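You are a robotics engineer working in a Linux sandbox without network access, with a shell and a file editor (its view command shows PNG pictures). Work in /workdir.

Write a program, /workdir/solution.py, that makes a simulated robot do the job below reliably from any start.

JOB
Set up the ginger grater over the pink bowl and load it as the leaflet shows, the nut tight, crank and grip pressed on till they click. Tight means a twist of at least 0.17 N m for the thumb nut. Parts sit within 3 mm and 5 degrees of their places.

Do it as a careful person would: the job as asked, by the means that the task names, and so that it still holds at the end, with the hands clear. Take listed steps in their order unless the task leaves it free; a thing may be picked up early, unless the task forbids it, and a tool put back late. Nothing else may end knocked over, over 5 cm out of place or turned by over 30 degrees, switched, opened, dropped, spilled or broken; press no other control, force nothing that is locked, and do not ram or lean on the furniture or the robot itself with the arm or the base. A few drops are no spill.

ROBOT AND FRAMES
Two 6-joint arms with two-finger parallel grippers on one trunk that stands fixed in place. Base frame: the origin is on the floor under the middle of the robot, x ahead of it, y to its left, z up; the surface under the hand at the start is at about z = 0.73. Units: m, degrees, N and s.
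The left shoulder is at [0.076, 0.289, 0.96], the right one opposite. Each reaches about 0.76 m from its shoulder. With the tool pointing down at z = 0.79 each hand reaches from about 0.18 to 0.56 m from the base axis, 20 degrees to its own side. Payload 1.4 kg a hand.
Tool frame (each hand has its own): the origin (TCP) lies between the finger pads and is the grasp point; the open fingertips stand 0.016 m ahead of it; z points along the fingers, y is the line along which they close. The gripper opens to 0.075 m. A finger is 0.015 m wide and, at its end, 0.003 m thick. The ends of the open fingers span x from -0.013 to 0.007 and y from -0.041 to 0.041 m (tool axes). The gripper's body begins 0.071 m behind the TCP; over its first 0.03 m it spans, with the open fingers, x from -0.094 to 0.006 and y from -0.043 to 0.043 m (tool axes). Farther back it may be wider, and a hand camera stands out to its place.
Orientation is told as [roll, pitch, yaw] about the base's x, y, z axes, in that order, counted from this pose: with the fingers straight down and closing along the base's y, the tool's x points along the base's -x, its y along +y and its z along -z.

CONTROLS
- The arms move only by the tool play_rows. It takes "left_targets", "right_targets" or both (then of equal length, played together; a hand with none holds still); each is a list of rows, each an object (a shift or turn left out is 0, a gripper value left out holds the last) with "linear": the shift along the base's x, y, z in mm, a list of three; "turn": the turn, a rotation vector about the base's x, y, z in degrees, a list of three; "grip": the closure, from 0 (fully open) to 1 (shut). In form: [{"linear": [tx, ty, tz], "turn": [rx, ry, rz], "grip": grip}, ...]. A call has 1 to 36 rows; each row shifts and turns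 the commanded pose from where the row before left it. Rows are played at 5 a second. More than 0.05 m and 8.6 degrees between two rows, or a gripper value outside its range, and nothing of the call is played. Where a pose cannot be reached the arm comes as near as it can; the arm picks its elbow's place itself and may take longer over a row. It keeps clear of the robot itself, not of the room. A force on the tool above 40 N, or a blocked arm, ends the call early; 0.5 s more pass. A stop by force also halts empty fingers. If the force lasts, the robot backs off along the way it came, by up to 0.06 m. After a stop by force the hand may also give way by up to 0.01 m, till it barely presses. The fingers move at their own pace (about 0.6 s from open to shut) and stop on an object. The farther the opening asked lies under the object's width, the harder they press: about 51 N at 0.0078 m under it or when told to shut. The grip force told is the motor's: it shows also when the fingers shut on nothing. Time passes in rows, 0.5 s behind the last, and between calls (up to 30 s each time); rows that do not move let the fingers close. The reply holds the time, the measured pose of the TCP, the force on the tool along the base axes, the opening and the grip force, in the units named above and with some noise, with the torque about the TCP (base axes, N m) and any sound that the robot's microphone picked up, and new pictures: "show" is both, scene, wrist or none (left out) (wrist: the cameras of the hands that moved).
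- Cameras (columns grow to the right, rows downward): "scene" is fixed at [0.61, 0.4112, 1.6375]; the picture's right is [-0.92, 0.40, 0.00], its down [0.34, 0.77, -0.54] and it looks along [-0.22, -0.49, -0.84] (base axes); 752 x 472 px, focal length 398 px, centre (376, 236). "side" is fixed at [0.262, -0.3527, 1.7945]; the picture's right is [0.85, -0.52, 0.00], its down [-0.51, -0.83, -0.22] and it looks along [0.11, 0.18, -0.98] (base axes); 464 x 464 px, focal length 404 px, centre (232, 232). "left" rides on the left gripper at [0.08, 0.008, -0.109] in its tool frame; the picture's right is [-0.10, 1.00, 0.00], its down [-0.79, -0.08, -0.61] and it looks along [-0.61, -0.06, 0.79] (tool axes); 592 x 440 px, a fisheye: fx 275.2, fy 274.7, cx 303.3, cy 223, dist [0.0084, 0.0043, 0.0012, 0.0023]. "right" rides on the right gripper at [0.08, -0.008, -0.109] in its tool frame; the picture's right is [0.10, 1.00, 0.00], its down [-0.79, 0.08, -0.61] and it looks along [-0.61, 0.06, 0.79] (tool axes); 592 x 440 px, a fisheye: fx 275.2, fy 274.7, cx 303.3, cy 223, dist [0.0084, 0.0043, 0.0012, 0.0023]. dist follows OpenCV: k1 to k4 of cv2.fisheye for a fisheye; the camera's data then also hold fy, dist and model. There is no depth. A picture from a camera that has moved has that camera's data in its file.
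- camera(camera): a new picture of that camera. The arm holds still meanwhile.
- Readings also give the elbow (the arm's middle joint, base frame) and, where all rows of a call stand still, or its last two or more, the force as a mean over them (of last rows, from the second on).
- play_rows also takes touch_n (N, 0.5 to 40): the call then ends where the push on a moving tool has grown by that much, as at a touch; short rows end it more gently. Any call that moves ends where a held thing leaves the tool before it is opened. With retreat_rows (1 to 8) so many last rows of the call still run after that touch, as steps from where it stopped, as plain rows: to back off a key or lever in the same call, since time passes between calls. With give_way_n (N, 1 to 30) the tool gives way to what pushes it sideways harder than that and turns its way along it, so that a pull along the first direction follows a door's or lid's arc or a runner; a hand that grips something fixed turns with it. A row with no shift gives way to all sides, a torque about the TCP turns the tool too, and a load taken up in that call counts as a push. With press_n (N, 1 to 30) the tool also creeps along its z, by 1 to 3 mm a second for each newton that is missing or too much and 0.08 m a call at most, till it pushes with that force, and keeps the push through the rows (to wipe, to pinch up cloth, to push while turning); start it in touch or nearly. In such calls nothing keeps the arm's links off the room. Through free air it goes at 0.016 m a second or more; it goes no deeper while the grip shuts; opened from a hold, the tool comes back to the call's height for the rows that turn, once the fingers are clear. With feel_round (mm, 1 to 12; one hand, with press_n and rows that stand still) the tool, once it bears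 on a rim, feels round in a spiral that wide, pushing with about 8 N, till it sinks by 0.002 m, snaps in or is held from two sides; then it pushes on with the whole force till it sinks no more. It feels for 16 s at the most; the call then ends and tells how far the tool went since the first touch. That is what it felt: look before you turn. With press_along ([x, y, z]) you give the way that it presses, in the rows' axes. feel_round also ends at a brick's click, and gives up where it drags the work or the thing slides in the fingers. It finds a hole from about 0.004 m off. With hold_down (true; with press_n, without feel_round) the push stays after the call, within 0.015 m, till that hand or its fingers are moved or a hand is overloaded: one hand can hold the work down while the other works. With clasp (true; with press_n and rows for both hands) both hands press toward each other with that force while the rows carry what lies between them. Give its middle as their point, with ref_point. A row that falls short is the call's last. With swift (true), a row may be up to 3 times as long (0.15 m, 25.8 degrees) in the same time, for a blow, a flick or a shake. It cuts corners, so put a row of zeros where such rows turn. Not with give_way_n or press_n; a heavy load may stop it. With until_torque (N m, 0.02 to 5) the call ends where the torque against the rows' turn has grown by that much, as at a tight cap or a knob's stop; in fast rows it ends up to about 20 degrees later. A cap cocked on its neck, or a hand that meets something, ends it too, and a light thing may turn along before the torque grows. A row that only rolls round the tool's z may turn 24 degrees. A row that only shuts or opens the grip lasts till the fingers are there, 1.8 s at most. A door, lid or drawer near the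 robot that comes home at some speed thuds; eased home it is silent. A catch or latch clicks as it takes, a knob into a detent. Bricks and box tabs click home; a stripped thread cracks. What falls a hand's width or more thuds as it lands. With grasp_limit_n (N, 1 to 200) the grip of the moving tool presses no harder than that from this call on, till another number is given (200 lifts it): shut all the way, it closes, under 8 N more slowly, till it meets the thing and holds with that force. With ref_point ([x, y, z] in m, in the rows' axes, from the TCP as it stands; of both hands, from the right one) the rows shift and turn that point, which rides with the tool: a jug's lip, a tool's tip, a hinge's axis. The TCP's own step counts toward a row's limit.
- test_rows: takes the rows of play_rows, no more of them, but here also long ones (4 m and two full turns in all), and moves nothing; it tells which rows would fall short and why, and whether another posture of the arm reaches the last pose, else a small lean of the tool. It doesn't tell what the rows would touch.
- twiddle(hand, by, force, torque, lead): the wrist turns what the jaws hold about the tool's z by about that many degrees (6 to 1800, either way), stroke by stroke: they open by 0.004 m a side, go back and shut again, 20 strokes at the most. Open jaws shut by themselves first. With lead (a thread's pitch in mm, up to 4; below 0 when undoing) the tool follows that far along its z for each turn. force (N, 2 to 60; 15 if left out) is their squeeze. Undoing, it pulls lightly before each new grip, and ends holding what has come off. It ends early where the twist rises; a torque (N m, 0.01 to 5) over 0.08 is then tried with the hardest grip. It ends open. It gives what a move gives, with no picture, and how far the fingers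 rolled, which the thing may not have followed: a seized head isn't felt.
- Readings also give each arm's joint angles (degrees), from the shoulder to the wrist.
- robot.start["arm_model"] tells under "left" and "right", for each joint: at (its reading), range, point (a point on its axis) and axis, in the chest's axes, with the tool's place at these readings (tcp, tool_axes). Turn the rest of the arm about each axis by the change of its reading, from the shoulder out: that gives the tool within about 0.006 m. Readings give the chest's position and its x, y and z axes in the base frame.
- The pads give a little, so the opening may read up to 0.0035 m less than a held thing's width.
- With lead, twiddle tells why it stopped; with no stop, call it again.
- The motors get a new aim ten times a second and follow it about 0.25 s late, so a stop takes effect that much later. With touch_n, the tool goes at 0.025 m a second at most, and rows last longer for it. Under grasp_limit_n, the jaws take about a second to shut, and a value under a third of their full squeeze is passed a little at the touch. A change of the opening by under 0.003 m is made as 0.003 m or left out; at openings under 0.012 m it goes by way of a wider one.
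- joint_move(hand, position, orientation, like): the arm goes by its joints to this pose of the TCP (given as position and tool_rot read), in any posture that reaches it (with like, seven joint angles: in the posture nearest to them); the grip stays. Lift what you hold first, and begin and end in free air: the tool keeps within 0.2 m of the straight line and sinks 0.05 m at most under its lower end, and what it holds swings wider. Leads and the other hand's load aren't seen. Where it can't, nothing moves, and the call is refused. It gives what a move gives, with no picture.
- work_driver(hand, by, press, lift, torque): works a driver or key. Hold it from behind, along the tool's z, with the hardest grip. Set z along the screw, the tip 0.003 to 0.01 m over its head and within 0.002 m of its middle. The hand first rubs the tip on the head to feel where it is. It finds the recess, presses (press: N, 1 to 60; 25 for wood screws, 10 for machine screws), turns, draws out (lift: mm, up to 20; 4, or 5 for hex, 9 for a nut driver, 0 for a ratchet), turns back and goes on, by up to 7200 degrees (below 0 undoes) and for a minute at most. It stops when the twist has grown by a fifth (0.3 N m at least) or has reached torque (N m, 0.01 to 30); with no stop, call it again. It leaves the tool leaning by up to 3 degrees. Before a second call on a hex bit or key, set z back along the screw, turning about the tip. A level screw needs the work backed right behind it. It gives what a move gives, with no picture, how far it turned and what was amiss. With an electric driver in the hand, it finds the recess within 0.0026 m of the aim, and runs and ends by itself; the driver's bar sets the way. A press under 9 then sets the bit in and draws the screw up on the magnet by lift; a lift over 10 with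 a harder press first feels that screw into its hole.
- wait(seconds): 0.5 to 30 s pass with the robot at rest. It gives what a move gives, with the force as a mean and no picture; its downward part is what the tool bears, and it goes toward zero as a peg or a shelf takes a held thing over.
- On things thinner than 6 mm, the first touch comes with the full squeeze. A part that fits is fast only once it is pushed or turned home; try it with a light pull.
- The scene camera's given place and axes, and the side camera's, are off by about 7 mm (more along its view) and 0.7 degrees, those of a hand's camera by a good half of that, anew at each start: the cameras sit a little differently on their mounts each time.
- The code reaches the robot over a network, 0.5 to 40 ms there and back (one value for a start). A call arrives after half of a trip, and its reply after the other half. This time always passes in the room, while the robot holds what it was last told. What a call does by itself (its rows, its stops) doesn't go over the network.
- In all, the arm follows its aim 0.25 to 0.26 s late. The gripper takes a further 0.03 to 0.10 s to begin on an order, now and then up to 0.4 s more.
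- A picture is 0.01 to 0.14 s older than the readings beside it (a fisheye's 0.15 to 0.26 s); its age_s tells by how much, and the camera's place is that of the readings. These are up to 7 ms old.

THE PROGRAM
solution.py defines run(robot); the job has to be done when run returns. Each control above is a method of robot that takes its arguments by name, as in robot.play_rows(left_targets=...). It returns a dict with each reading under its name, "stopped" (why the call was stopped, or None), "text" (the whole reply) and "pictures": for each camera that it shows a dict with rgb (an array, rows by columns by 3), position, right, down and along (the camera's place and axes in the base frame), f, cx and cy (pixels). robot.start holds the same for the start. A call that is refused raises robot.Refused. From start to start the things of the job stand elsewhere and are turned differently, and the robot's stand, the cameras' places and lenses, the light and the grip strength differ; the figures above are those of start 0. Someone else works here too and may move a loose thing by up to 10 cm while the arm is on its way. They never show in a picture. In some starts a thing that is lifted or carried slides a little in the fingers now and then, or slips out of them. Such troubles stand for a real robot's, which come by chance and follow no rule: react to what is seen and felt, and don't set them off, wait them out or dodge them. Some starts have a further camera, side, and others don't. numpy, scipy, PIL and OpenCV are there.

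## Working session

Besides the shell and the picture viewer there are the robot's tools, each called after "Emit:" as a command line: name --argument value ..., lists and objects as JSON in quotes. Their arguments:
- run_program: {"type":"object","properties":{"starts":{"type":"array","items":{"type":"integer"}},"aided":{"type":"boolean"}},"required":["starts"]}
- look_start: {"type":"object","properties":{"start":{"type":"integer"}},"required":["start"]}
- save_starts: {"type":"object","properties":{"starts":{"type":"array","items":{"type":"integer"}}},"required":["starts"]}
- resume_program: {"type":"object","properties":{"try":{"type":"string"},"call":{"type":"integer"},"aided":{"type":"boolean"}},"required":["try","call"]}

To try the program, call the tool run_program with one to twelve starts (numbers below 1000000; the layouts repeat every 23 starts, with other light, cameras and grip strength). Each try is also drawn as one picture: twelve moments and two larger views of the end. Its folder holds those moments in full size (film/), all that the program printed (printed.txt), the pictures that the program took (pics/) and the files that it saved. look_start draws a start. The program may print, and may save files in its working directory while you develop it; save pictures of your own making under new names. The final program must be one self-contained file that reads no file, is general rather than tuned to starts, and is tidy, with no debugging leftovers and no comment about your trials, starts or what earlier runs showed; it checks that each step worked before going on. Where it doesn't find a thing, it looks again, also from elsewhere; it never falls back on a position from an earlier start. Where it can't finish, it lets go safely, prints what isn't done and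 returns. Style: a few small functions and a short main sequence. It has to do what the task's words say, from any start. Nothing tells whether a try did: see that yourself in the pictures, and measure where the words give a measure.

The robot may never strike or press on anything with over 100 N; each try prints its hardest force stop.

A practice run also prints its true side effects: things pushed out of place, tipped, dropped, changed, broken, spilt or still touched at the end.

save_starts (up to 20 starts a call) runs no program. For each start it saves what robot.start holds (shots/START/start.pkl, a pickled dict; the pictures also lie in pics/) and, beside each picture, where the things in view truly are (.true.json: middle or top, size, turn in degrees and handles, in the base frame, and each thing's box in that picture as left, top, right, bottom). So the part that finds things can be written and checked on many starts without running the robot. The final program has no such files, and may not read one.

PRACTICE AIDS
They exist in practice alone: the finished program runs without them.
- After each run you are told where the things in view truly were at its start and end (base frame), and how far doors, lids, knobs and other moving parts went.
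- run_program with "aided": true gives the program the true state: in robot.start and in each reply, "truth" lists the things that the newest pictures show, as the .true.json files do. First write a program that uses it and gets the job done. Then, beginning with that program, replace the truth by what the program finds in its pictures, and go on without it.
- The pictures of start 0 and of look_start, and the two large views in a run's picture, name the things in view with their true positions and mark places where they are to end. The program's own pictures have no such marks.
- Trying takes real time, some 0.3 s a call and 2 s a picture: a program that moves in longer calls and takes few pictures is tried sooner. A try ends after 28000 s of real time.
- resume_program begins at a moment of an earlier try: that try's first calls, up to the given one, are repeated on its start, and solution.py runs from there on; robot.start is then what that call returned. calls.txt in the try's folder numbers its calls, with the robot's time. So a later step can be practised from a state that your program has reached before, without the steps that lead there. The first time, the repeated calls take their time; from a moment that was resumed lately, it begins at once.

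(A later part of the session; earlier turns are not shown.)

```bash
cd /workdir; cat src/70_find* src/67_grasps*
```

```text
# ---------------------------------------------------------------- finding things

def patches(view):
    """The tint and the convex outline of each coloured patch that stands mostly free of others, largest first."""
    found, coloured = [], cv2.dilate(view.tints[[RED, PINK]].max(0), np.ones((3, 3)))
    for tint, levels in ((RED, (0.5, 2)), (PINK, (0.7,)), (TAN, (0.5, 1.2, 2.2)), (GLASS, (0.5, 1.1)), (DARK, (0.9, 1.3, 1.6))):
        for level in levels:
            mask = view.tints[tint] > level + (tint == DARK) * coloured
            mask = cv2.morphologyEx(mask.astype(np.uint8), cv2.MORPH_OPEN, np.ones((3, 3)))
            mask = cv2.morphologyEx(mask, cv2.MORPH_CLOSE, np.ones((9, 9) if tint in (DARK, GLASS) else (1, 1)))
            for edge in cv2.findContours(mask, cv2.RETR_EXTERNAL, cv2.CHAIN_APPROX_NONE)[0]:
                outline = cv2.convexHull(edge)[:, 0].astype(np.float32)
                area, centre = cv2.contourArea(outline), centre_of(outline)
                if area < 40 or any(t == tint and abs(a / area - 1) < 0.2 and norm(c - centre) < 4 for a, c, t, _ in found):
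                    continue
                if tint in (RED, PINK) or (sample(coloured, edge + 3 * unit(edge - centre)) > 0.5).mean() < 0.25:
                    found.append((area, centre, tint, outline))
    return [patch[2:] for patch in sorted(found, key=lambda patch: -patch[0])]


def centre_of(outline):
    moments = cv2.moments(outline)
    return np.array([moments["m10"], moments["m01"]], np.float32) / (moments["m00"] + 1e-9)


def likeness(view, patch, pose, outline):
    """How much an outline has in common with that of a shape's tinted patch, middle on middle."""
    own = cv2.convexHull(view.project(at(pose, patch)).astype(np.float32))[:, 0]
    common = cv2.intersectConvexConvex(own - centre_of(own), outline - centre_of(outline))[0]
    return common / (cv2.contourArea(own) + cv2.contourArea(outline) - common)


def lay_on_ray(thing, eye, ray, stance, point):
    """The pose on the table in which a point of a thing in the given stance lies on a camera's ray.
    What has been dropped may lie on the base instead."""
    point, ray, base = at(stance, point), eye[:3, :3] @ ray, thing.world.base
    low, high = (eye[:3, 3] + ray * (floor + point[2] - eye[2, 3]) / min(ray[2], -0.1) for floor in (TABLE, TABLE + 18))
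    on_base = thing.dropped and base.known and (abs(at(inv(base.pose), high)[:2]) < base.shape.half[:2]).all()
    return shift(*(high if on_base else low) - point) @ stance


def perched(thing, pose):
    return at(pose, thing.shape.corners)[:, 2].min() > TABLE + 8


def sighting(view, outline, thing, patch, pose):
    """A patch read as a thing near some pose: how well it fits, the kind, the pose on the table, the pose in the camera's frame."""
    eye, shape = view.camera.pose, thing.shape
    matrix = carry(inv(pose) @ shift(*at(pose, patch.mean(0))))
    doubt = matrix @ (spread(5, 5, 5, 2, 2, 10) + ASKEW * perched(thing, pose)) @ matrix.T
    found = fit(view, [(shape, EYE)], inv(eye) @ pose, doubt, inv(eye) @ pose, 8)
    quality = found.merit * likeness(view, patch, found.pose, outline) ** 0.5 * found.support / (found.support + 6)
    way, stance = stance_near(thing.rests, eye @ found.pose)
    pose = lay_on_ray(thing, eye, unit(at(found.pose, shape.middle)), stance, shape.middle)
    return quality * (1 if way < len(thing.kind.rests) else 1.05 if thing.kind is NUT else 0.93), thing.kind, pose, found.pose


def sightings(view, outline, thing, patch):
    """The ways to read a patch as a thing."""
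    eye, kind, world = view.camera.pose, thing.kind, thing.world
    ray, middle = view.rays(centre_of(outline)), (patch.max(0) + patch.min(0)) / 2
    poses = [lay_on_ray(thing, eye, ray, turn("z", yaw) @ rest, middle)
             for rest in thing.rests for yaw in range(0, 360 // len(kind.folds) if rest[2, 2] > 0.9 else 360, 15)]
    spot = poses[0][:3, 3]
    if spot[0] < 135 or unit(spot - eye[:3, 3])[2] > -0.45 or min(norm(spot - shoulder) for shoulder in SHOULDER.values()) > 850:
        return []
    if len(world.table) and on_top(world, spot[None]) < -130:
        return []
    alike = np.array([likeness(view, patch, inv(eye) @ pose, outline) for pose in poses])
    found = [sighting(view, outline, thing, patch, poses[i]) for i in np.argsort(-alike)[:6 + 4 * len(thing.rests)]
             if alike[i] > max(0.5, alike.max() - 0.2)]
    if found and kind.twin is not None:
        found.append(sighting(view, outline, thing, patch, eye @ max(found, key=lambda s: s[0])[3] @ kind.twin))
    return [s for s in found if s[0] > 0.35]


def turned_alike(kind, pose, other):
    return np.trace(inv(pose) @ other @ kind.folds, axis1=1, axis2=2).max() > 3.8


def lay_down(thing, pose, doubt=30):
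    thing.put(thing.world, pose, spread(0))
    thing.loosen(spread(doubt, doubt, 0.3, 0.5, 0.5, doubt / 2) + ASKEW * perched(thing, pose))
    thing.fallen = abs(pose[2, 2] - thing.kind.rests[0, 2, 2]) > 0.3


def lose(thing):
    """Takes a thing to lie somewhere under where it was last."""
    lay_down(thing, on_table(*thing.pose[:2, 3]) @ thing.kind.rests[0])
    thing.known, thing.lead, thing.rests = 0.01, 0.0, thing.kind.falls


def take_in(view, found):
    """Takes in the readings of one patch, best first. What more pictures show, and show better, overrules the rest."""
    world, (quality, kind, pose, _) = view.camera.world, found[0]
    spot = at(pose, kind.shape.middle)
    world.sighted.append((quality, view.number, kind, spot))
    backing = sorted(s[:2] for s in world.sighted if s[2] is kind and norm(s[3] - spot) < 35)
    evidence = sum({number: quality for quality, number in backing}.values())
    apart = {t: norm(t.middle - spot) for t in world.things if t.known}
    rivals = [t for t in apart if apart[t] < (40 if t.kind is kind else 22) and t is not world.cradle]
    thing = min((t for t in world.loose if t.kind is kind), key=lambda t: apart[t] - 99 if t in rivals else t.known)
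    if thing not in rivals:
        if any(t.known > evidence or t not in world.loose for t in [thing, *rivals]):
            return
        for rival in rivals:
            rival.known = 0.0
        lay_down(thing, pose)
        thing.lead = 0.0
    for_it, against = ([s for s in found if s[1] is kind and turned_alike(kind, s[2], thing.pose) == alike] + [(0.3,)]
                       for alike in (True, False))
    thing.lead += for_it[0][0] - against[0][0]
    if thing.lead < 0:
        thing.lead, for_it = -thing.lead, against
        lay_down(thing, for_it[0][2])
    if len(for_it) > 1:
        thing.known = max(thing.known, evidence)
        observe(view, thing, start=for_it[0][3])


def blank_known(view):
    """Takes the colour out of whatever in a picture is accounted for, so that a thing that has fallen against it stands out."""
    world, masks = view.camera.world, np.zeros(view.tints.shape, np.uint8)
    for thing in sorted((t for t in world.things if t.known >= 1 and not t.dropped), key=lambda t: (t is world.cradle, -norm(t.shape.half))):
        if thing is world.cradle or thing.fitted or observe(view, thing).score > SEEN or thing is world.base:
            corners = at(inv(view.camera.pose) @ thing.pose, thing.shape.corners)
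            if corners[:, 2].min() > 0 and thing.kind is not HOPPER:
                for tint in {RED: [RED], PINK: [PINK]}.get(thing.shape.tint, [TAN, DARK, GLASS]):
                    cv2.fillConvexPoly(masks[tint], cv2.convexHull(view.project(corners).round().astype(np.int32)), 1)
    view.tints *= [1 - cv2.dilate(mask, np.ones((3, 3))) for mask in masks]


def scan(view):
    """Takes in every loose thing that a picture shows."""
    world = view.camera.world
    if any(t.dropped for t in world.loose):
        blank_known(view)
    for tint, outline in patches(view):
        things = {t.kind: t for t in sorted(world.loose, key=lambda t: len(t.rests)) if t.shape.tint == tint}
        if found := [s for thing in things.values() for patch in thing.shape.patches for s in sightings(view, outline, thing, patch)]:
            take_in(view, sorted(found, key=lambda s: -s[0]))


def nearest_arm(thing):
    return min(thing.world.arms, key=lambda arm: (arm.busy, norm(thing.middle - SHOULDER[arm.side])))


def close_look(arm, thing):
    rest(arm.other)
    point_camera(arm, thing.middle, [thing], unit(arm.world.chance.normal(EYE[:2, :3], 0.5)), 150 + norm(thing.shape.half))
    return photograph(arm)


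def inspect(thing):
    """Looks at a loose thing from near by, and forgets it if it is not seen."""
    world, spot, known = thing.world, thing.middle, thing.known
    view, thing.known = close_look(nearest_arm(thing), thing), 0.01
    world.sighted = [s for s in world.sighted if norm(s[3] - spot) > 35]
    scan(view)
    if thing.known < 0.5:
        found = observe(view, thing)
        thing.known = 0.6 * (found.score > SEEN + 2.5 / (found.support + 1))
    if thing.known and norm(thing.middle - spot) < 35:
        thing.known += known
    elif len(world.table) and thing.kind not in (BASE, DRUM):
        thing.rests = thing.kind.falls
        scan(view)


def overviews(world):
    """Takes the two cameras over the table in turn, three times in slightly different ways."""
    for offset in (0, 12, -12):
        for arm, outward in ((world.left, 1), (world.right, -1)):
            for bearing, reach, rise, tilt in ((0, 330, 60, 18), (35, 320, 60, 12), (0, 240, -20, -15), (-35, 300, 60, 12)):
                tool = shift(*SHOULDER[arm.side]) @ turn("z", bearing * outward + offset) @ shift(reach, 0, rise)
                with contextlib.suppress(Setback):
                    rest(arm.other)
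                    travel(arm, arm.joints_for(tool @ turn("y", 180 - tilt - offset / 2)).clip(LOWEST + 3, HIGHEST - 3))
                    yield photograph(arm)
            for _ in range(2 * any(t.dropped for t in world.loose)):
                with contextlib.suppress(Setback):
                    yield close_look(arm, world.base)


def find(*things):
    """Looks round till the things are known, and which way round they lie."""
    views, looks = overviews(things[0].world), dict.fromkeys(things, 0)
    for count in itertools.count():
        while unsure := [t for t in things if t.known and (t.known < 1 or t.lead < 0.12) and looks[t] < 4]:
            if count < 8 and len(things) > 1:
                break
            looks[unsure[0]] += 1
            with contextlib.suppress(Setback):
                inspect(unsure[0])
        missing = [t.name for t in things if t.known < 1]
        if not missing and not unsure:
            return
        if not (view := next(views, None)):
            raise Setback("not found: " + ", ".join(missing))
        scan(view)


def locate(thing):
    """Makes sure of a loose thing before it is picked up, and of any other that has been lost."""
    for each in [t for t in thing.world.loose if t.known < 1 and t is not thing] + [thing]:
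        if each.known:
            inspect(each)
        find(each)


def survey(world):
    for arm in world.arms:
        rest(arm)
        calibrate_camera(arm)
    find(*world.loose)
    world.cradle.put(world.drum, inv(CRADLED), spread(0))
    world.cradle.hang_on(world)
    world.cradle.known = 1.0
    world.table = np.vstack([at(t.pose, t.shape.corners)[:, :2] for t in world.things])


# ---------------------------------------------------------------- choosing grasps

LIFT = (0, 0, 35)


def opening(width, spare=24):
    return np.minimum(width + spare, 75)


@functools.cache
def sound_grasps(kind, aside=0):
    """Which of a kind's grasps keep the rest of the hand off the part, even if it is so far aside."""
    gaps = [gap_to([(kind.shape, EYE)], *hand_balls(kind.grasps @ shift(x, 0, -back), widths)) for x in both(aside)
            for back, widths in ((0, kind.widths + 6), (0, opening(kind.widths)), (15, opening(kind.widths)))]
    return np.min(gaps, 0) > 1


def elbow_room(arm, thing, joints, widths):
    """How much room the arm has round it while it handles a thing, for each set of joint angles."""
    centres, radii = arm_balls(arm, joints, widths)
    gaps = [gap_to(obstacles(arm.world, thing), centres, radii), 4 * ((centres[..., 2] - 1.2 * radii).min(1) - TABLE),
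            15 + fence_gap(arm.world, centres, radii) / 4]
    return np.min(gaps + [gap_to_arm(arm.other, [arm.other.read], centres, radii)] if arm.other.busy else gaps, 0)


def blind(arm, thing, tools):
    """Whether other things hide the thing from the hand's camera just before each grasp."""
    sight = at(tools, np.linspace(arm.camera.place[:3, 3] - (0, 0, 50), (8, 0, -12), 12))
    return gap_to(obstacles(arm.world, thing), sight, np.full(12, 4)) < 0


def grasp_costs(arm, thing, poses, away, spare=24, push=(0, 0, 0), kind=None):
    """How awkward it is to hold the thing, by pose, fold and grasp, and to move it away so far."""
    kind = kind or thing.kind
    if len(poses) > 4:
        return np.vstack([grasp_costs(arm, thing, poses[i:i + 4], away, spare, push, kind) for i in range(0, len(poses), 4)])
    tools = (np.array(poses)[:, None] @ kind.folds)[:, :, None] @ kind.grasps
    costs = np.full(tools.shape[:3], np.inf)
    index = np.argwhere(sound_grasps(kind) & (tools[..., 2, 2] < 0.1))
    tools = tools[tuple(index.T)]
    joints = arm.joints_for(np.array([tools, tools @ shift(z=-45), shift(*away) @ tools]))
    strain = arm.strain(joints[0], push) if norm(push) else 0 * joints[0]
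    room = np.minimum(slack(joints).min(0), slack(joints[0] + strain))
    keep = room > 2
    if keep.any():
        widths = np.tile(opening(kind.widths[index[keep, 2]], spare), 3)
        gap = elbow_room(arm, thing, joints[:, keep].reshape(-1, 6), widths).reshape(3, -1).min(0)
        tilt = np.degrees(np.arccos(np.clip(-tools[keep, 2, 2], -1, 1)))
        effort = norm(strain[keep]) / 15 if norm(push) else tilt / 45
        risk = 4 * arm.dread(joints[1, keep]) + (6 * blind(arm, thing, tools[keep]) if away is LIFT else 0)
        costs[tuple(index[keep].T)] = np.where(gap > 2.5, 10 / room[keep] + 12 / np.maximum(gap, 1) + effort ** 2 + risk, np.inf)
    return costs + (kind.widths < 10) + ~sound_grasps(kind, 3)


def best_grasp(arm, thing, kind, push=(0, 0, 0), angle=0):
    """The tool's place, and the width, to push a fitted thing with, or to turn it clockwise."""
    before, after = grasp_costs(arm, thing, [thing.pose, thing.pose @ turn("z", -angle)], (0, 0, 0), 20, push, kind)
    costs = before + np.minimum(after, 10)
    if np.isinf(costs.min()):
        raise Setback(f"the {arm.side} hand cannot get at the {thing.name}")
    fold, grasp = np.unravel_index(costs.argmin(), costs.shape)
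    return kind.folds[fold] @ kind.grasps[grasp], kind.widths[grasp]


def lifting_cost(thing, *without):
    """How awkward it is at best to pick a thing up, or would be without some others."""
    known = {other: other.known for other in without}
    for other in without:
        other.known = 0.0
    cost = min(grasp_costs(arm, thing, [thing.pose], LIFT).min() for arm in thing.world.arms if not arm.busy)
    for other in without:
        other.known = known[other]
    return cost


def hindrance(thing):
    """The neighbour, if any, that has to make way before a thing can be picked up."""
    world, cost = thing.world, lifting_cost(thing)
    neighbours = [t for t in world.loose if t not in (thing, world.base, world.drum) and norm(t.middle - thing.middle) < 200]
    if cost > 7:
        costs = {t: lifting_cost(thing, t) + 7 for t in neighbours if lifting_cost(t) < 7}
        return min((t for t in costs if costs[t] < cost), key=costs.get, default=None)


def on_top(world, points):
    """How far each set of points lies within the part of the table that the things stood on at first."""
    planes = ConvexHull(world.table).equations
    return -(points[..., :2] @ planes[:, :2].T + planes[:, 2]).max((-2, -1))


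def landings(thing, count):
    """Stances to put a thing down in. One that has fallen over may be let go aslant, so that it drops onto another side."""
    kind, chance = thing.kind, thing.world.chance
    if not thing.fallen:
        return kind.rests[0]
    ways = chance.integers(len(kind.falls), size=count) * chance.integers(2, size=count)
    slants = chance.integers(2, size=count) * np.where(ways, 22, 10)
    poses = turn("x", slants) @ turn("z", chance.uniform(0, 360, count)) @ kind.falls[ways]
    return shift(z=-at(poses, kind.shape.corners)[..., 2].min(1)) @ poses


def free_spots(thing, *kept):
    """Random poses on the table in which a thing is well clear of all others, and of the room that is kept free."""
    world, kind = thing.world, thing.kind
    spots = world.chance.uniform(world.table.min(0), world.table.max(0), (3000, 2))
    spots = spots[np.hypot(spots[:, 0] - 60, abs(spots[:, 1]) - 300) < 580]
    poses = on_table(*spots.T, world.chance.uniform(0, 360, len(spots))) @ landings(thing, len(spots))
    skins = at(poses, kind.skin)
    gaps = gap_to(obstacles(world, thing) + [(BASE.shape, pose) for pose in (*world.kept, *kept)], skins, np.zeros(len(kind.skin)))
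    gaps = np.minimum(gaps, on_top(world, skins) + 18)
    return poses[gaps > np.clip(np.sort(gaps)[-80], 10, 30)][:500]


def at_rest(thing, pose):
    return on_table(*pose[:2, 3]) @ stance_near(thing.kind.falls, pose)[1]


def spot_costs(arms, thing, spots):
    """How awkward it is to lift a thing, by arm, spot and grasp."""
    return np.hstack([[grasp_costs(arm, thing, some, LIFT).min(1) for arm in arms] for some in np.array_split(spots, 1 + len(spots) // 5)])


def next_hop(thing, goal):
    """The arm, grasp and width to pick a thing up with, and where to put it down for another grasp if that pays.
    The goal tells what each grasp costs each arm in the end."""
    arms = [arm for arm in thing.world.arms if not arm.busy]
    here = np.array([grasp_costs(arm, thing, [thing.pose], LIFT)[0] for arm in arms])
    here *= thing.world.chance.uniform(1, 1.15, here.shape)
    ahead = final = np.array([goal(arm) for arm in arms])
    if (here + final[:, None]).min() > 8:
        spots = free_spots(thing)[:3000 // len(thing.kind.folds)]
        down = spot_costs(arms, thing, spots)
        up = spot_costs(arms, thing, [at_rest(thing, spot) for spot in spots]) if thing.fallen else down
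        for _ in range(3):
            via = down + (up + ahead[:, None]).min((0, 2))[:, None] + 2
            ahead = np.minimum(final, via.min(1, initial=np.inf))
    costs = here + ahead[:, None]
    if np.isinf(costs.min()):
        raise Setback(f"no grasp suits the {thing.name}")
    index, fold, grasp = np.unravel_index(costs.argmin(), costs.shape)
    stop = spots[via[index, :, grasp].argmin()] if ahead[index, grasp] < final[index, grasp] else None
    return arms[index], thing.kind.folds[fold] @ thing.kind.grasps[grasp], thing.kind.widths[grasp], stop
```

```bash
cd /workdir; cat src/50_world* src/65_plan* src/79_ginger*; cat L S T B; cat dev/build.py
```

```text
# ---------------------------------------------------------------- where everything is

STATES, SEEN = 6 * 26, 0.55
HELD, LYING = spread(3, 3, 6, 6, 6, 6), spread(6, 6, 0.3, 0.5, 0.5, 8)
SWUNG, ASKEW = spread(0.3, 0.3, 2, 1, 1, 10), spread(0, 0, 4, 9, 9, 0)


class Frame:
    """A pose that hangs on another one. One Kalman filter keeps the errors of all frames."""

    def __init__(self, parent, place, doubt):
        self.world = parent.world
        self.slot = slice(6 * len(self.world.frames), 6 * len(self.world.frames) + 6)
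        self.world.frames.append(self)
        self.put(parent, place, doubt)

    @property
    def pose(self):
        return self.parent.pose @ self.place

    def own_slopes(self):
        return np.eye(6)

    def slopes(self):
        """The frame's step, in its own axes, for each of the filter's errors."""
        slopes = carry(inv(self.place)) @ self.parent.slopes()
        slopes[:, self.slot] += self.own_slopes()
        return slopes

    def slopes_from(self, other):
        return self.slopes() - carry(inv(self.pose) @ other.pose) @ other.slopes()

    def correct(self, step):
        self.place = self.place @ from_step(step)

    def loosen(self, doubt):
        self.world.doubt[self.slot, self.slot] += doubt

    def put(self, parent, place, doubt):
        self.parent, self.place = parent, place
        self.world.doubt[self.slot] = self.world.doubt[:, self.slot] = 0
        self.world.doubt[self.slot, self.slot] = doubt

    def hang_on(self, parent):
        change = np.eye(STATES)
        change[self.slot] = self.slopes_from(parent)
        self.world.doubt = change @ self.world.doubt @ change.T
        self.parent, self.place = parent, inv(parent.pose) @ self.pose


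class Thing(Frame):
    """It hangs on the world while it lies loose, on an arm while it is held, and on another thing once it is fitted.
    It is known by the sum of its sightings, each worth less than 1; the way round that it is taken to lie has a lead on the others."""

    def __init__(self, world, name, kind):
        self.name, self.kind, self.shape, self.known, self.lead = name, kind, kind.shape, 0.0, 0.0
        self.rests, self.fallen = CRADLED[None] if kind is DRUM else kind.rests, False
        super().__init__(world, EYE, spread(0))

    @property
    def middle(self):
        return at(self.pose, self.shape.middle)

    @property
    def fitted(self):
        return isinstance(self.parent, Thing)

    @property
    def dropped(self):
        return self.rests is self.kind.falls

    def in_own_axes(self, doubt):
        """Takes a doubt about the thing's middle, in the room's axes."""
        matrix = carry(inv(self.pose) @ shift(*self.middle))
        return matrix @ doubt @ matrix.T

    def loosen(self, doubt):
        super().loosen(self.in_own_axes(doubt))


class World:
    pose = EYE

    def __init__(self, robot):
        self.robot, self.world, self.frames, self.doubt = robot, self, [], np.zeros((STATES, STATES))
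        self.chance, self.reply, self.clicked = np.random.default_rng(0), robot.start, False
        self.arms = self.left, self.right = Arm(self, "left"), Arm(self, "right")
        self.left.other, self.right.other = self.right, self.left
        kinds = dict(base=BASE, bowl=BOWL, drum=DRUM, cradle=CRADLE, housing=HOUSING, column=COLUMN, pusher=PUSHER,
                     crank=CRANK, ginger=GINGER, second_ginger=GINGER, nut=NUT, grip=GRIP, hopper=HOPPER)
        self.things = [Thing(self, name, kind) for name, kind in kinds.items()]
        self.__dict__.update({thing.name: thing for thing in self.things})
        self.table, self.kept, self.sighted = np.zeros((0, 2)), np.zeros((0, 4, 4)), []

    @property
    def loose(self):
        return [thing for thing in self.things if thing.parent is self and thing is not self.cradle]

    def slopes(self):
        return np.zeros((6, STATES))

    def correct(self, errors):
        for frame in self.frames:
            frame.correct(errors[frame.slot])


def blockers_for(eye, things, arms):
    """The shapes, placed in the camera's frame, that may stand between a camera pose and some things."""
    placed = [(t.shape, t.pose) for t in things[0].world.things if t.known and t not in things and t.kind not in (CRADLE, HOPPER)]
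    placed += [(shape, arm.pose @ place) for arm in arms for shape, place in arm.fingers() + [(PALM, EYE)]]
    line = np.vstack([np.linspace(eye[:3, 3], t.middle, 20) for t in things])
    cone = np.hstack([np.linspace(0, norm(t.shape.half), 20) for t in things])
    return [(shape, inv(eye) @ pose) for shape, pose in placed
            if (norm(line - at(pose, shape.middle)) - cone).min() < norm(shape.half)]


def best_fit(view, group, guess, doubt, blockers, start=None):
    """Fits from as many starts as the doubt calls for."""
    if start is not None:
        return fit(view, group, guess, doubt, start, 0, blockers)
    steps = np.random.default_rng(0).multivariate_normal(np.zeros(6), doubt, 16, check_valid="ignore")
    starts = [guess, guess] + [guess @ from_step(step) for step in steps]
    corners = group[0][0].corners
    moves = view.project(at(np.array(starts), corners)) - view.project(at(guess, corners))
    slip, warp = np.sqrt((moves.mean(1) ** 2).mean()), moves.std(1).mean()
    fits = []
    for start, reaches in zip(starts[:int(min(2 + 3 * warp, 12))], itertools.cycle([(4, 3, 2), (8, 5, 3, 2)])):
        fits.append(fit(view, group, guess, doubt, start, min(4 * slip, 60) * (slip > 1.5), blockers, reaches))
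        if fits[-1].merit > 0.88:
            break
    return max(fits, key=lambda found: found.merit)


def picture_noise(view, shape, pose):
    """What a good fit leaves in doubt, however many edges it has."""
    distance, ray, size = norm(at(pose, shape.middle)), unit(inv(pose)[:3, 3] - shape.middle), norm(shape.half)
    blur = 0.25 * distance / view.focal[0]
    noise = spread(blur + 0.003 * size, np.degrees(blur / size) + 0.1)
    noise[:3, :3] += np.outer(ray, ray) * (0.7 * blur * distance / size) ** 2
    return noise


def observe(view, thing, *company, start=None):
    """Corrects the filter by what a picture shows of a thing, or of several as one body."""
    world, camera = thing.world, view.camera
    guess, slopes = inv(camera.pose) @ thing.pose, thing.slopes_from(camera)
    group = [(t.shape, inv(thing.pose) @ t.pose) for t in (thing, *company)]
    blockers = blockers_for(camera.pose, [thing, *company], world.arms)
    noise = picture_noise(view, thing.shape, guess) + spread(1, 0.5) * bool(company)
    doubt = slopes @ world.doubt @ slopes.T + noise
    found = best_fit(view, group, guess, doubt, blockers, start)
    upsets = {world: thing.in_own_axes(LYING), camera.parent: thing.in_own_axes(HELD), world.drum: SWUNG}
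    if found.merit < 0.83 and not company and thing.parent in upsets:
        second = best_fit(view, group, guess, doubt + upsets[thing.parent], blockers)
        if second.merit > max(found.merit + 0.08, SEEN) + 4 / (second.support + 1):
            Frame.loosen(thing, upsets[thing.parent])
            found, doubt = second, doubt + upsets[thing.parent]
    if found.score > SEEN:
        pull = (found.information + inv(doubt)) @ to_step(inv(guess) @ found.pose)
        doubt = slopes @ world.doubt @ slopes.T + noise * (1 + 8 * max(0.85 - found.score, 0)) ** 2
        gain, left = world.doubt @ slopes.T @ inv(doubt), inv(found.information + inv(doubt))
        world.doubt = world.doubt - gain @ (doubt - left) @ gain.T
        world.doubt = (world.doubt + world.doubt.T) / 2
        world.correct(gain @ left @ pull)
        world.correct(gain @ to_step(inv(thing.pose) @ camera.pose @ guess @ from_step(slopes @ gain @ left @ pull)))
    return found


# ---------------------------------------------------------------- keeping clear

def finger_balls():
    for z in (14.6, 9, 2, -7, -18, -32, -50):
        radius = np.interp(z, (-58, -40, -14.5, 12.5), (11.5, 8.3, 3.2, 1.4))
        for x in np.linspace(radius - 5.6 - 0.8 * max(12.5 - z, 0), 8 - radius, 4):
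            yield from ((x, radius, z, radius, 0.5), (x, -radius, z, radius, -0.5))


HAND_BALLS = np.array([*finger_balls(), *((x, y, -73, 18, 0) for x in (-80, -56, -32, -8) for y in (-29, 0, 29)),
                       (20, 0, -135, 12, 0), (50, 0, -128, 10, 0), (84, 0, -113, 21, 0), (-44, 0, -112, 32, 0), (-44, 0, -166, 38, 0),
                       (-15, 29, -54, 9, 0.5), (-15, -29, -54, 9, -0.5)])
ARM_BALLS = [(1, (0, 0, 170), 42), (1, (0, 0, 264), 52), *((2, (x, 0, 55), 45) for x in (60, 120, 180)),
             (3, (0, 0, 0), 50), (3, (70, 0, 66), 38), (3, (30, 0, 50), 38)]
TRUNK = Shape([box((-200, 154), both(440), (805, 880)), *(lathe([(860, 62), (1005, 62)], shift(60, y)) for y in (300, -300))])
FAR = 40.0


def hand_balls(tools, widths):
    centres = HAND_BALLS[:, :3] + np.multiply.outer(widths, np.outer(HAND_BALLS[:, 4], (0, 1, 0)))
    return at(tools, centres), HAND_BALLS[:, 3]


def arm_balls(arm, joints, widths, load=None):
    """Centres and radii of balls that fill the arm, and what it carries, at each set of joint angles."""
    frames = arm.links(joints)
    balls = [(at(frames[link], [centre]), [radius]) for link, centre, radius in ARM_BALLS] + [hand_balls(frames[-1], widths)]
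    if load:
        balls.append((at(frames[-1] @ load.place, load.kind.skin), np.full(len(load.kind.skin), 2)))
    return np.concatenate([centres for centres, _ in balls], -2), np.concatenate([radii for _, radii in balls])


def gap_to(placed, centres, radii):
    """For each set of balls, the least gap to any of the placed shapes."""
    points, sizes = centres.reshape(-1, 3), np.resize(radii, centres.size // 3)
    gaps = np.full(len(points), FAR)
    for shape, pose in placed:
        middle, reach = at(pose, shape.middle), abs(pose[:3, :3]) @ shape.half + FAR
        near = np.flatnonzero((abs(points[:, 0] - middle[0]) < reach[0] + sizes) & (abs(points[:, 1] - middle[1]) < reach[1] + sizes))
        local = at(inv(pose), points[near])
        gap = norm(np.maximum(abs(local - shape.middle) - shape.half, 0))
        close = gap - sizes[near] < 25
        gap[close] = np.maximum(gap[close], shape.gap(local[close]))
        gaps[near] = np.minimum(gaps[near], gap - sizes[near])
    return gaps.reshape(centres.shape[:-1]).min(-1)


def obstacles(world, *ignored):
    return [(TRUNK, EYE)] + [(t.shape, t.pose) for t in world.things if t.known and t not in ignored]


def fence_gap(world, centres, radii):
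    """How far each set of balls stays within a funnel round the robot and the parts; other things may stand beyond it."""
    inside = np.vstack([[(-300, -650), (-300, 650), (330, -480), (330, 480), (500, 0)], world.table,
                        *(t.middle[:2] for t in world.things if t.known > 1 and not len(world.table))])
    planes = ConvexHull(inside).equations
    beyond = (centres[..., :2] @ planes[:, :2].T + planes[:, 2]).max(-1)
    return (20 + 0.45 * (centres[..., 2] - TABLE) - beyond - radii).min(-1)


def gap_to_arm(arm, joints, centres, radii):
    others, sizes = arm_balls(arm, np.array(joints), arm.width)
    apart = [(cdist(centres.reshape(-1, 3), other) - sizes).min(1).reshape(len(centres), -1) for other in others]
    return (apart - radii).min((0, 2)) - 10


def clearance(arm, joints, booked=()):
    """For each set of joint angles, how far the arm and its load stay from everything, and from where the other arm will be."""
    centres, radii = arm_balls(arm, joints, arm.width, arm.held)
    return np.min([gap_to(obstacles(arm.world, arm.held), centres, radii), gap_to_arm(arm.other, [arm.other.read, *booked], centres, radii),
                   (centres[..., 2] - radii).min(1) - TABLE, fence_gap(arm.world, centres, radii) + 20], 0)


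def waypoints(arm, ends):
    """Joint angles over the two ends of a way, and round about the line between them."""
    chance = arm.world.chance
    lifts = shift(*chance.uniform(20, 160, 50) * chance.normal((0, 0, 1), (0.3, 0.3, 0), (50, 3)).T)
    lifted = arm.joints_for(lifts @ np.tile(arm.links(ends)[-1], (25, 1, 1)) @ shift(z=-chance.exponential(25, 50)))
    between = ends[0] + chance.uniform(-0.2, 1.2, (300, 1)).clip(0, 1) * (ends[1] - ends[0])
    between += chance.uniform(3, 35, (300, 1)) * chance.normal((0, -0.5, 0, 0, 0, 0), 1, (300, 6))
    return np.clip(np.vstack([lifted, between]), LOWEST + 3, HIGHEST - 3)


def route(arm, goal, margin=24):
    """Joint angles to pass through on the way to the goal."""
    ends = np.array([arm.read, goal])
    tight = clearance(arm, ends)

    def free(path):
        return clearance(arm, path) >= np.minimum((tight - 3 + margin / 40 * cdist(path, ends, "chebyshev")).min(1), margin)

    nodes = waypoints(arm, ends)
    nodes = np.vstack([ends, nodes[free(nodes)][:130]])
    lengths, tried = cdist(nodes, nodes) + 15, set()
    for _ in range(500):
        cost, toward = dijkstra(lengths, indices=1, return_predecessors=True)
        if np.isinf(cost[0]):
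            break
        stops = [0]
        while stops[-1] != 1:
            stops.append(toward[stops[-1]])
        for a, b in zip(stops, stops[1:]):
            if (a, b) not in tried and not free(np.linspace(nodes[a], nodes[b], 4 + int(norm(nodes[a] - nodes[b]) / 2.5))).all():
                lengths[[a, b]] += 3
                lengths[a, b] = lengths[b, a] = np.inf
                break
            tried.add((a, b))
        else:
            return nodes[stops[1:]]
    if margin < 10:
        raise Blocked(f"the {arm.side} arm has no free way")
    return route(arm, goal, margin - 8)


def travel(arm, goal):
    if arm.busy and not arm.held:
        raise Blocked(f"the {arm.side} hand holds on to something")
    for joints in route(arm, goal):
        drive({arm: joints + arm.sag(joints)}, 0.4 if arm.held else 1, still=1)
        if abs(arm.read - joints).max() > 5:
            drive({arm: arm.read})
            arm.shun()
            raise Blocked(f"the {arm.side} arm was held up")


def rest(arm):
    joints = np.array([math.copysign(20, SHOULDER[arm.side][1]), -10, 110, 65, 0, 0])
    if abs(arm.read - joints).max() > 3 and not arm.busy:
        travel(arm, joints)


def viewpoints(arm, target, things, across, nearest, booked):
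    """Joint angles from which the arm's camera sees much of the things, looking across the given directions; best first."""
    low, high, chance = np.array([-180, 110, -180, nearest, -30, -35]), np.array([180, 180, 180, nearest + 200, -8, 35]), arm.world.chance

    def rate(draws):
        bearing, lean, roll, distance, up, aside = (low + (high - low) * draws).T
        eyes = (shift(*target) @ turn("z", bearing) @ turn("y", lean) @ turn("z", roll)
                @ shift(z=-distance) @ turn("x", up) @ turn("y", aside))
        joints = arm.joints_for(eyes @ inv(arm.camera.place))
        marks = sum(1.5 * np.log(norm(np.cross(unit(target - eyes[:, :3, 3]), way)) + 0.1) for way in across)
        marks = marks - np.log(distance) - norm(joints - arm.read) / 400 - arm.dread(joints) - 99
        fine = slack(joints) > 4
        marks[fine] += 99 + np.minimum(clearance(arm, joints[fine], booked) - 24, 0)
        return marks, joints, eyes

    def seen(eye):
        lines = [visible_lines(arm.lens, [(t.shape, EYE)], inv(eye) @ t.pose, blockers_for(eye, [t], [arm.other])) for t in things]
        return sum(np.log(weights.sum() + 1) for *_, weights, _ in lines)

    draws = chance.uniform(0, 1, (4000, 6))
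    draws = draws[np.argsort(-rate(draws)[0])[:30]]
    for scale in np.geomspace(0.15, 0.04, 8):
        tries = np.clip(draws + np.linspace(0, scale, 16)[:, None, None] * chance.normal(0, (0.4, 1, 0.4, 2, 3, 3), (16, 30, 6)), 0, 1)
        draws = tries[rate(tries.reshape(-1, 6))[0].reshape(16, 30).argmax(0), np.arange(30)]
    found = [(mark + seen(eye), joints) for mark, joints, eye in zip(*rate(draws)) if mark > -14]
    return [joints for _, joints in sorted(found, key=lambda pair: -pair[0])]


def point_camera(arm, target, things=(), across=(), nearest=150, booked=()):
    for joints in viewpoints(arm, target, things, across, nearest, booked)[:5]:
        with contextlib.suppress(Blocked):
            return travel(arm, joints)
    raise Blocked(f"the {arm.side} camera finds no place to look from")


# ---------------------------------------------------------------- the ginger

def ginger_place(along):
    return shift(along, 0, -6)


def spot_ginger(ginger):
    """Looks down into the hopper for where along it a chunk has come to stand."""
    world, hopper = ginger.world, ginger.world.hopper
    taken = [t.place[0, 3] for t in world.things if t.parent is hopper and t is not ginger]
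    free = [x for x in range(-16, 17, 4) if all(abs(x - t) > 18 for t in taken)]
    for arm in world.arms * 2 if free else ():
        rest(arm.other)
        point_camera(arm, hopper.middle, (), [*hopper.pose[:3, :2].T] * 2)
        view, eye = photograph(arm), arm.camera.pose
        observe(view, hopper, world.housing)
        guesses = {x: inv(arm.camera.pose) @ hopper.pose @ ginger_place(x) for x in free}
        fits = {x: fit(view, [(ginger.shape, EYE)], guess, spread(2, 2, 1, 3, 2, 1), guess, 0, blockers_for(eye, [ginger], [arm]))
                for x, guess in guesses.items()}
        along = max(fits, key=lambda x: fits[x].merit * fits[x].support)
        ginger.put(hopper, ginger_place(along), spread(2, 2, 0.5, 3, 2, 0))
        if observe(view, ginger, start=fits[along].pose).score > SEEN:
            return
        arm.shun()
    raise Setback(f"the {ginger.name} is not seen standing in the hopper")


def lower(arm, seat):
    """Takes the held chunk down as far as the fingers go freely into the hopper, since a longer fall may topple it."""
    for height in np.linspace(50, seat.short - 5, 11):
        nudge(arm, seat.over(height))
        if seat.miss[2] > height + 4 and arm.push[2] < -2.5:
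            height = seat.miss[2] + 1.5
            drive({arm: arm.read}, 0.25)
            break
    settle(arm, seat.over(height), 1)


def load_ginger(ginger):
    """Stands a chunk in the free end of the hopper."""
    world, hopper = ginger.world, ginger.world.hopper
    first = world.ginger.place[0, 3]
    along = 12.3 if ginger is world.ginger else -math.copysign(np.clip(24.3 - abs(first), 12, 16.5), first)
    seats = [Seat(ginger, hopper, ginger_place(along), 62, short=short, spare=-5) for short in (19, 23, 27, 32, 38)]
    seat = next((seat for seat in seats if min(seat.costs(arm).min() for arm in world.arms) < 12), seats[-1])
    if not ginger.fitted:
        arm = fetch(ginger, seat.costs)
        carry_to(arm, seat)
        enter(arm, seat, 55)
        lower(arm, seat)
        let_go(arm, hopper, 4.5)
    spot_ginger(ginger)


#!/bin/bash
# L run [from [to]] : compact log
awk -v a=${2:-0} -v b=${3:-99999} '!($1+0>0) || ($1>=a && $1<=b)' /workdir/runs/$1*/log.txt | grep -v "${X:-> travel\|set_jaws\|> bring\|> take_hold\|> insert}" | sed 's/  */ /g; s/\[ /[/g; s/ \]/]/g' | cut -c1-${C:-150}
#!/bin/bash
X='> travel\|set_jaws\|> bring\|> take_hold\|> insert\|see \|grp \|> scan\|> find\|> frame_m\|> confirm'"${Y:+\\|$Y}" /workdir/L "$@"
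#!/bin/bash
Y='miss\|> twist\| = \|> let_go\|> inspect\|> fetch\|> put_aside\|SNAP\|STEP finding'"${Y:+\\|$Y}" C=${C:-110} /workdir/S "$@"
#!/bin/bash
# B run pattern n : the n lines before each matching setback
X="${X:-set_jaws\|> take_hold\|> insert\|grp \|> scan\|> find\|> frame_m}" C=${C:-115} /workdir/L $1 | grep -m${M:-1} -B$3 "SETBACK.*$2"
"""build.py [dev main] [run snap]"""
import glob,sys,pickle,base64,zlib
src=''.join(open(f).read() for f in sorted(glob.glob('/workdir/src/[0-9]*.py')))
if len(sys.argv)>1:
    res=None
    if len(sys.argv)>2:
        d=glob.glob(f'/workdir/runs/{sys.argv[2]}')[0]; n,b=pickle.load(open(d+'/rec.pkl','rb'))[1][sys.argv[3]]
        res=(n,base64.b64encode(zlib.compress(b)).decode(),int(sys.argv[3])); print('resume',d,'call',n)
    src+=f'\n_RESUME={res!r}\n'+open('/workdir/dev/hooks.py').read()+open(f'/workdir/dev/{sys.argv[1]}.py').read()
open('/workdir/solution.py','w').write(src.rstrip()+'\n'); compile(src,'s','exec')
```

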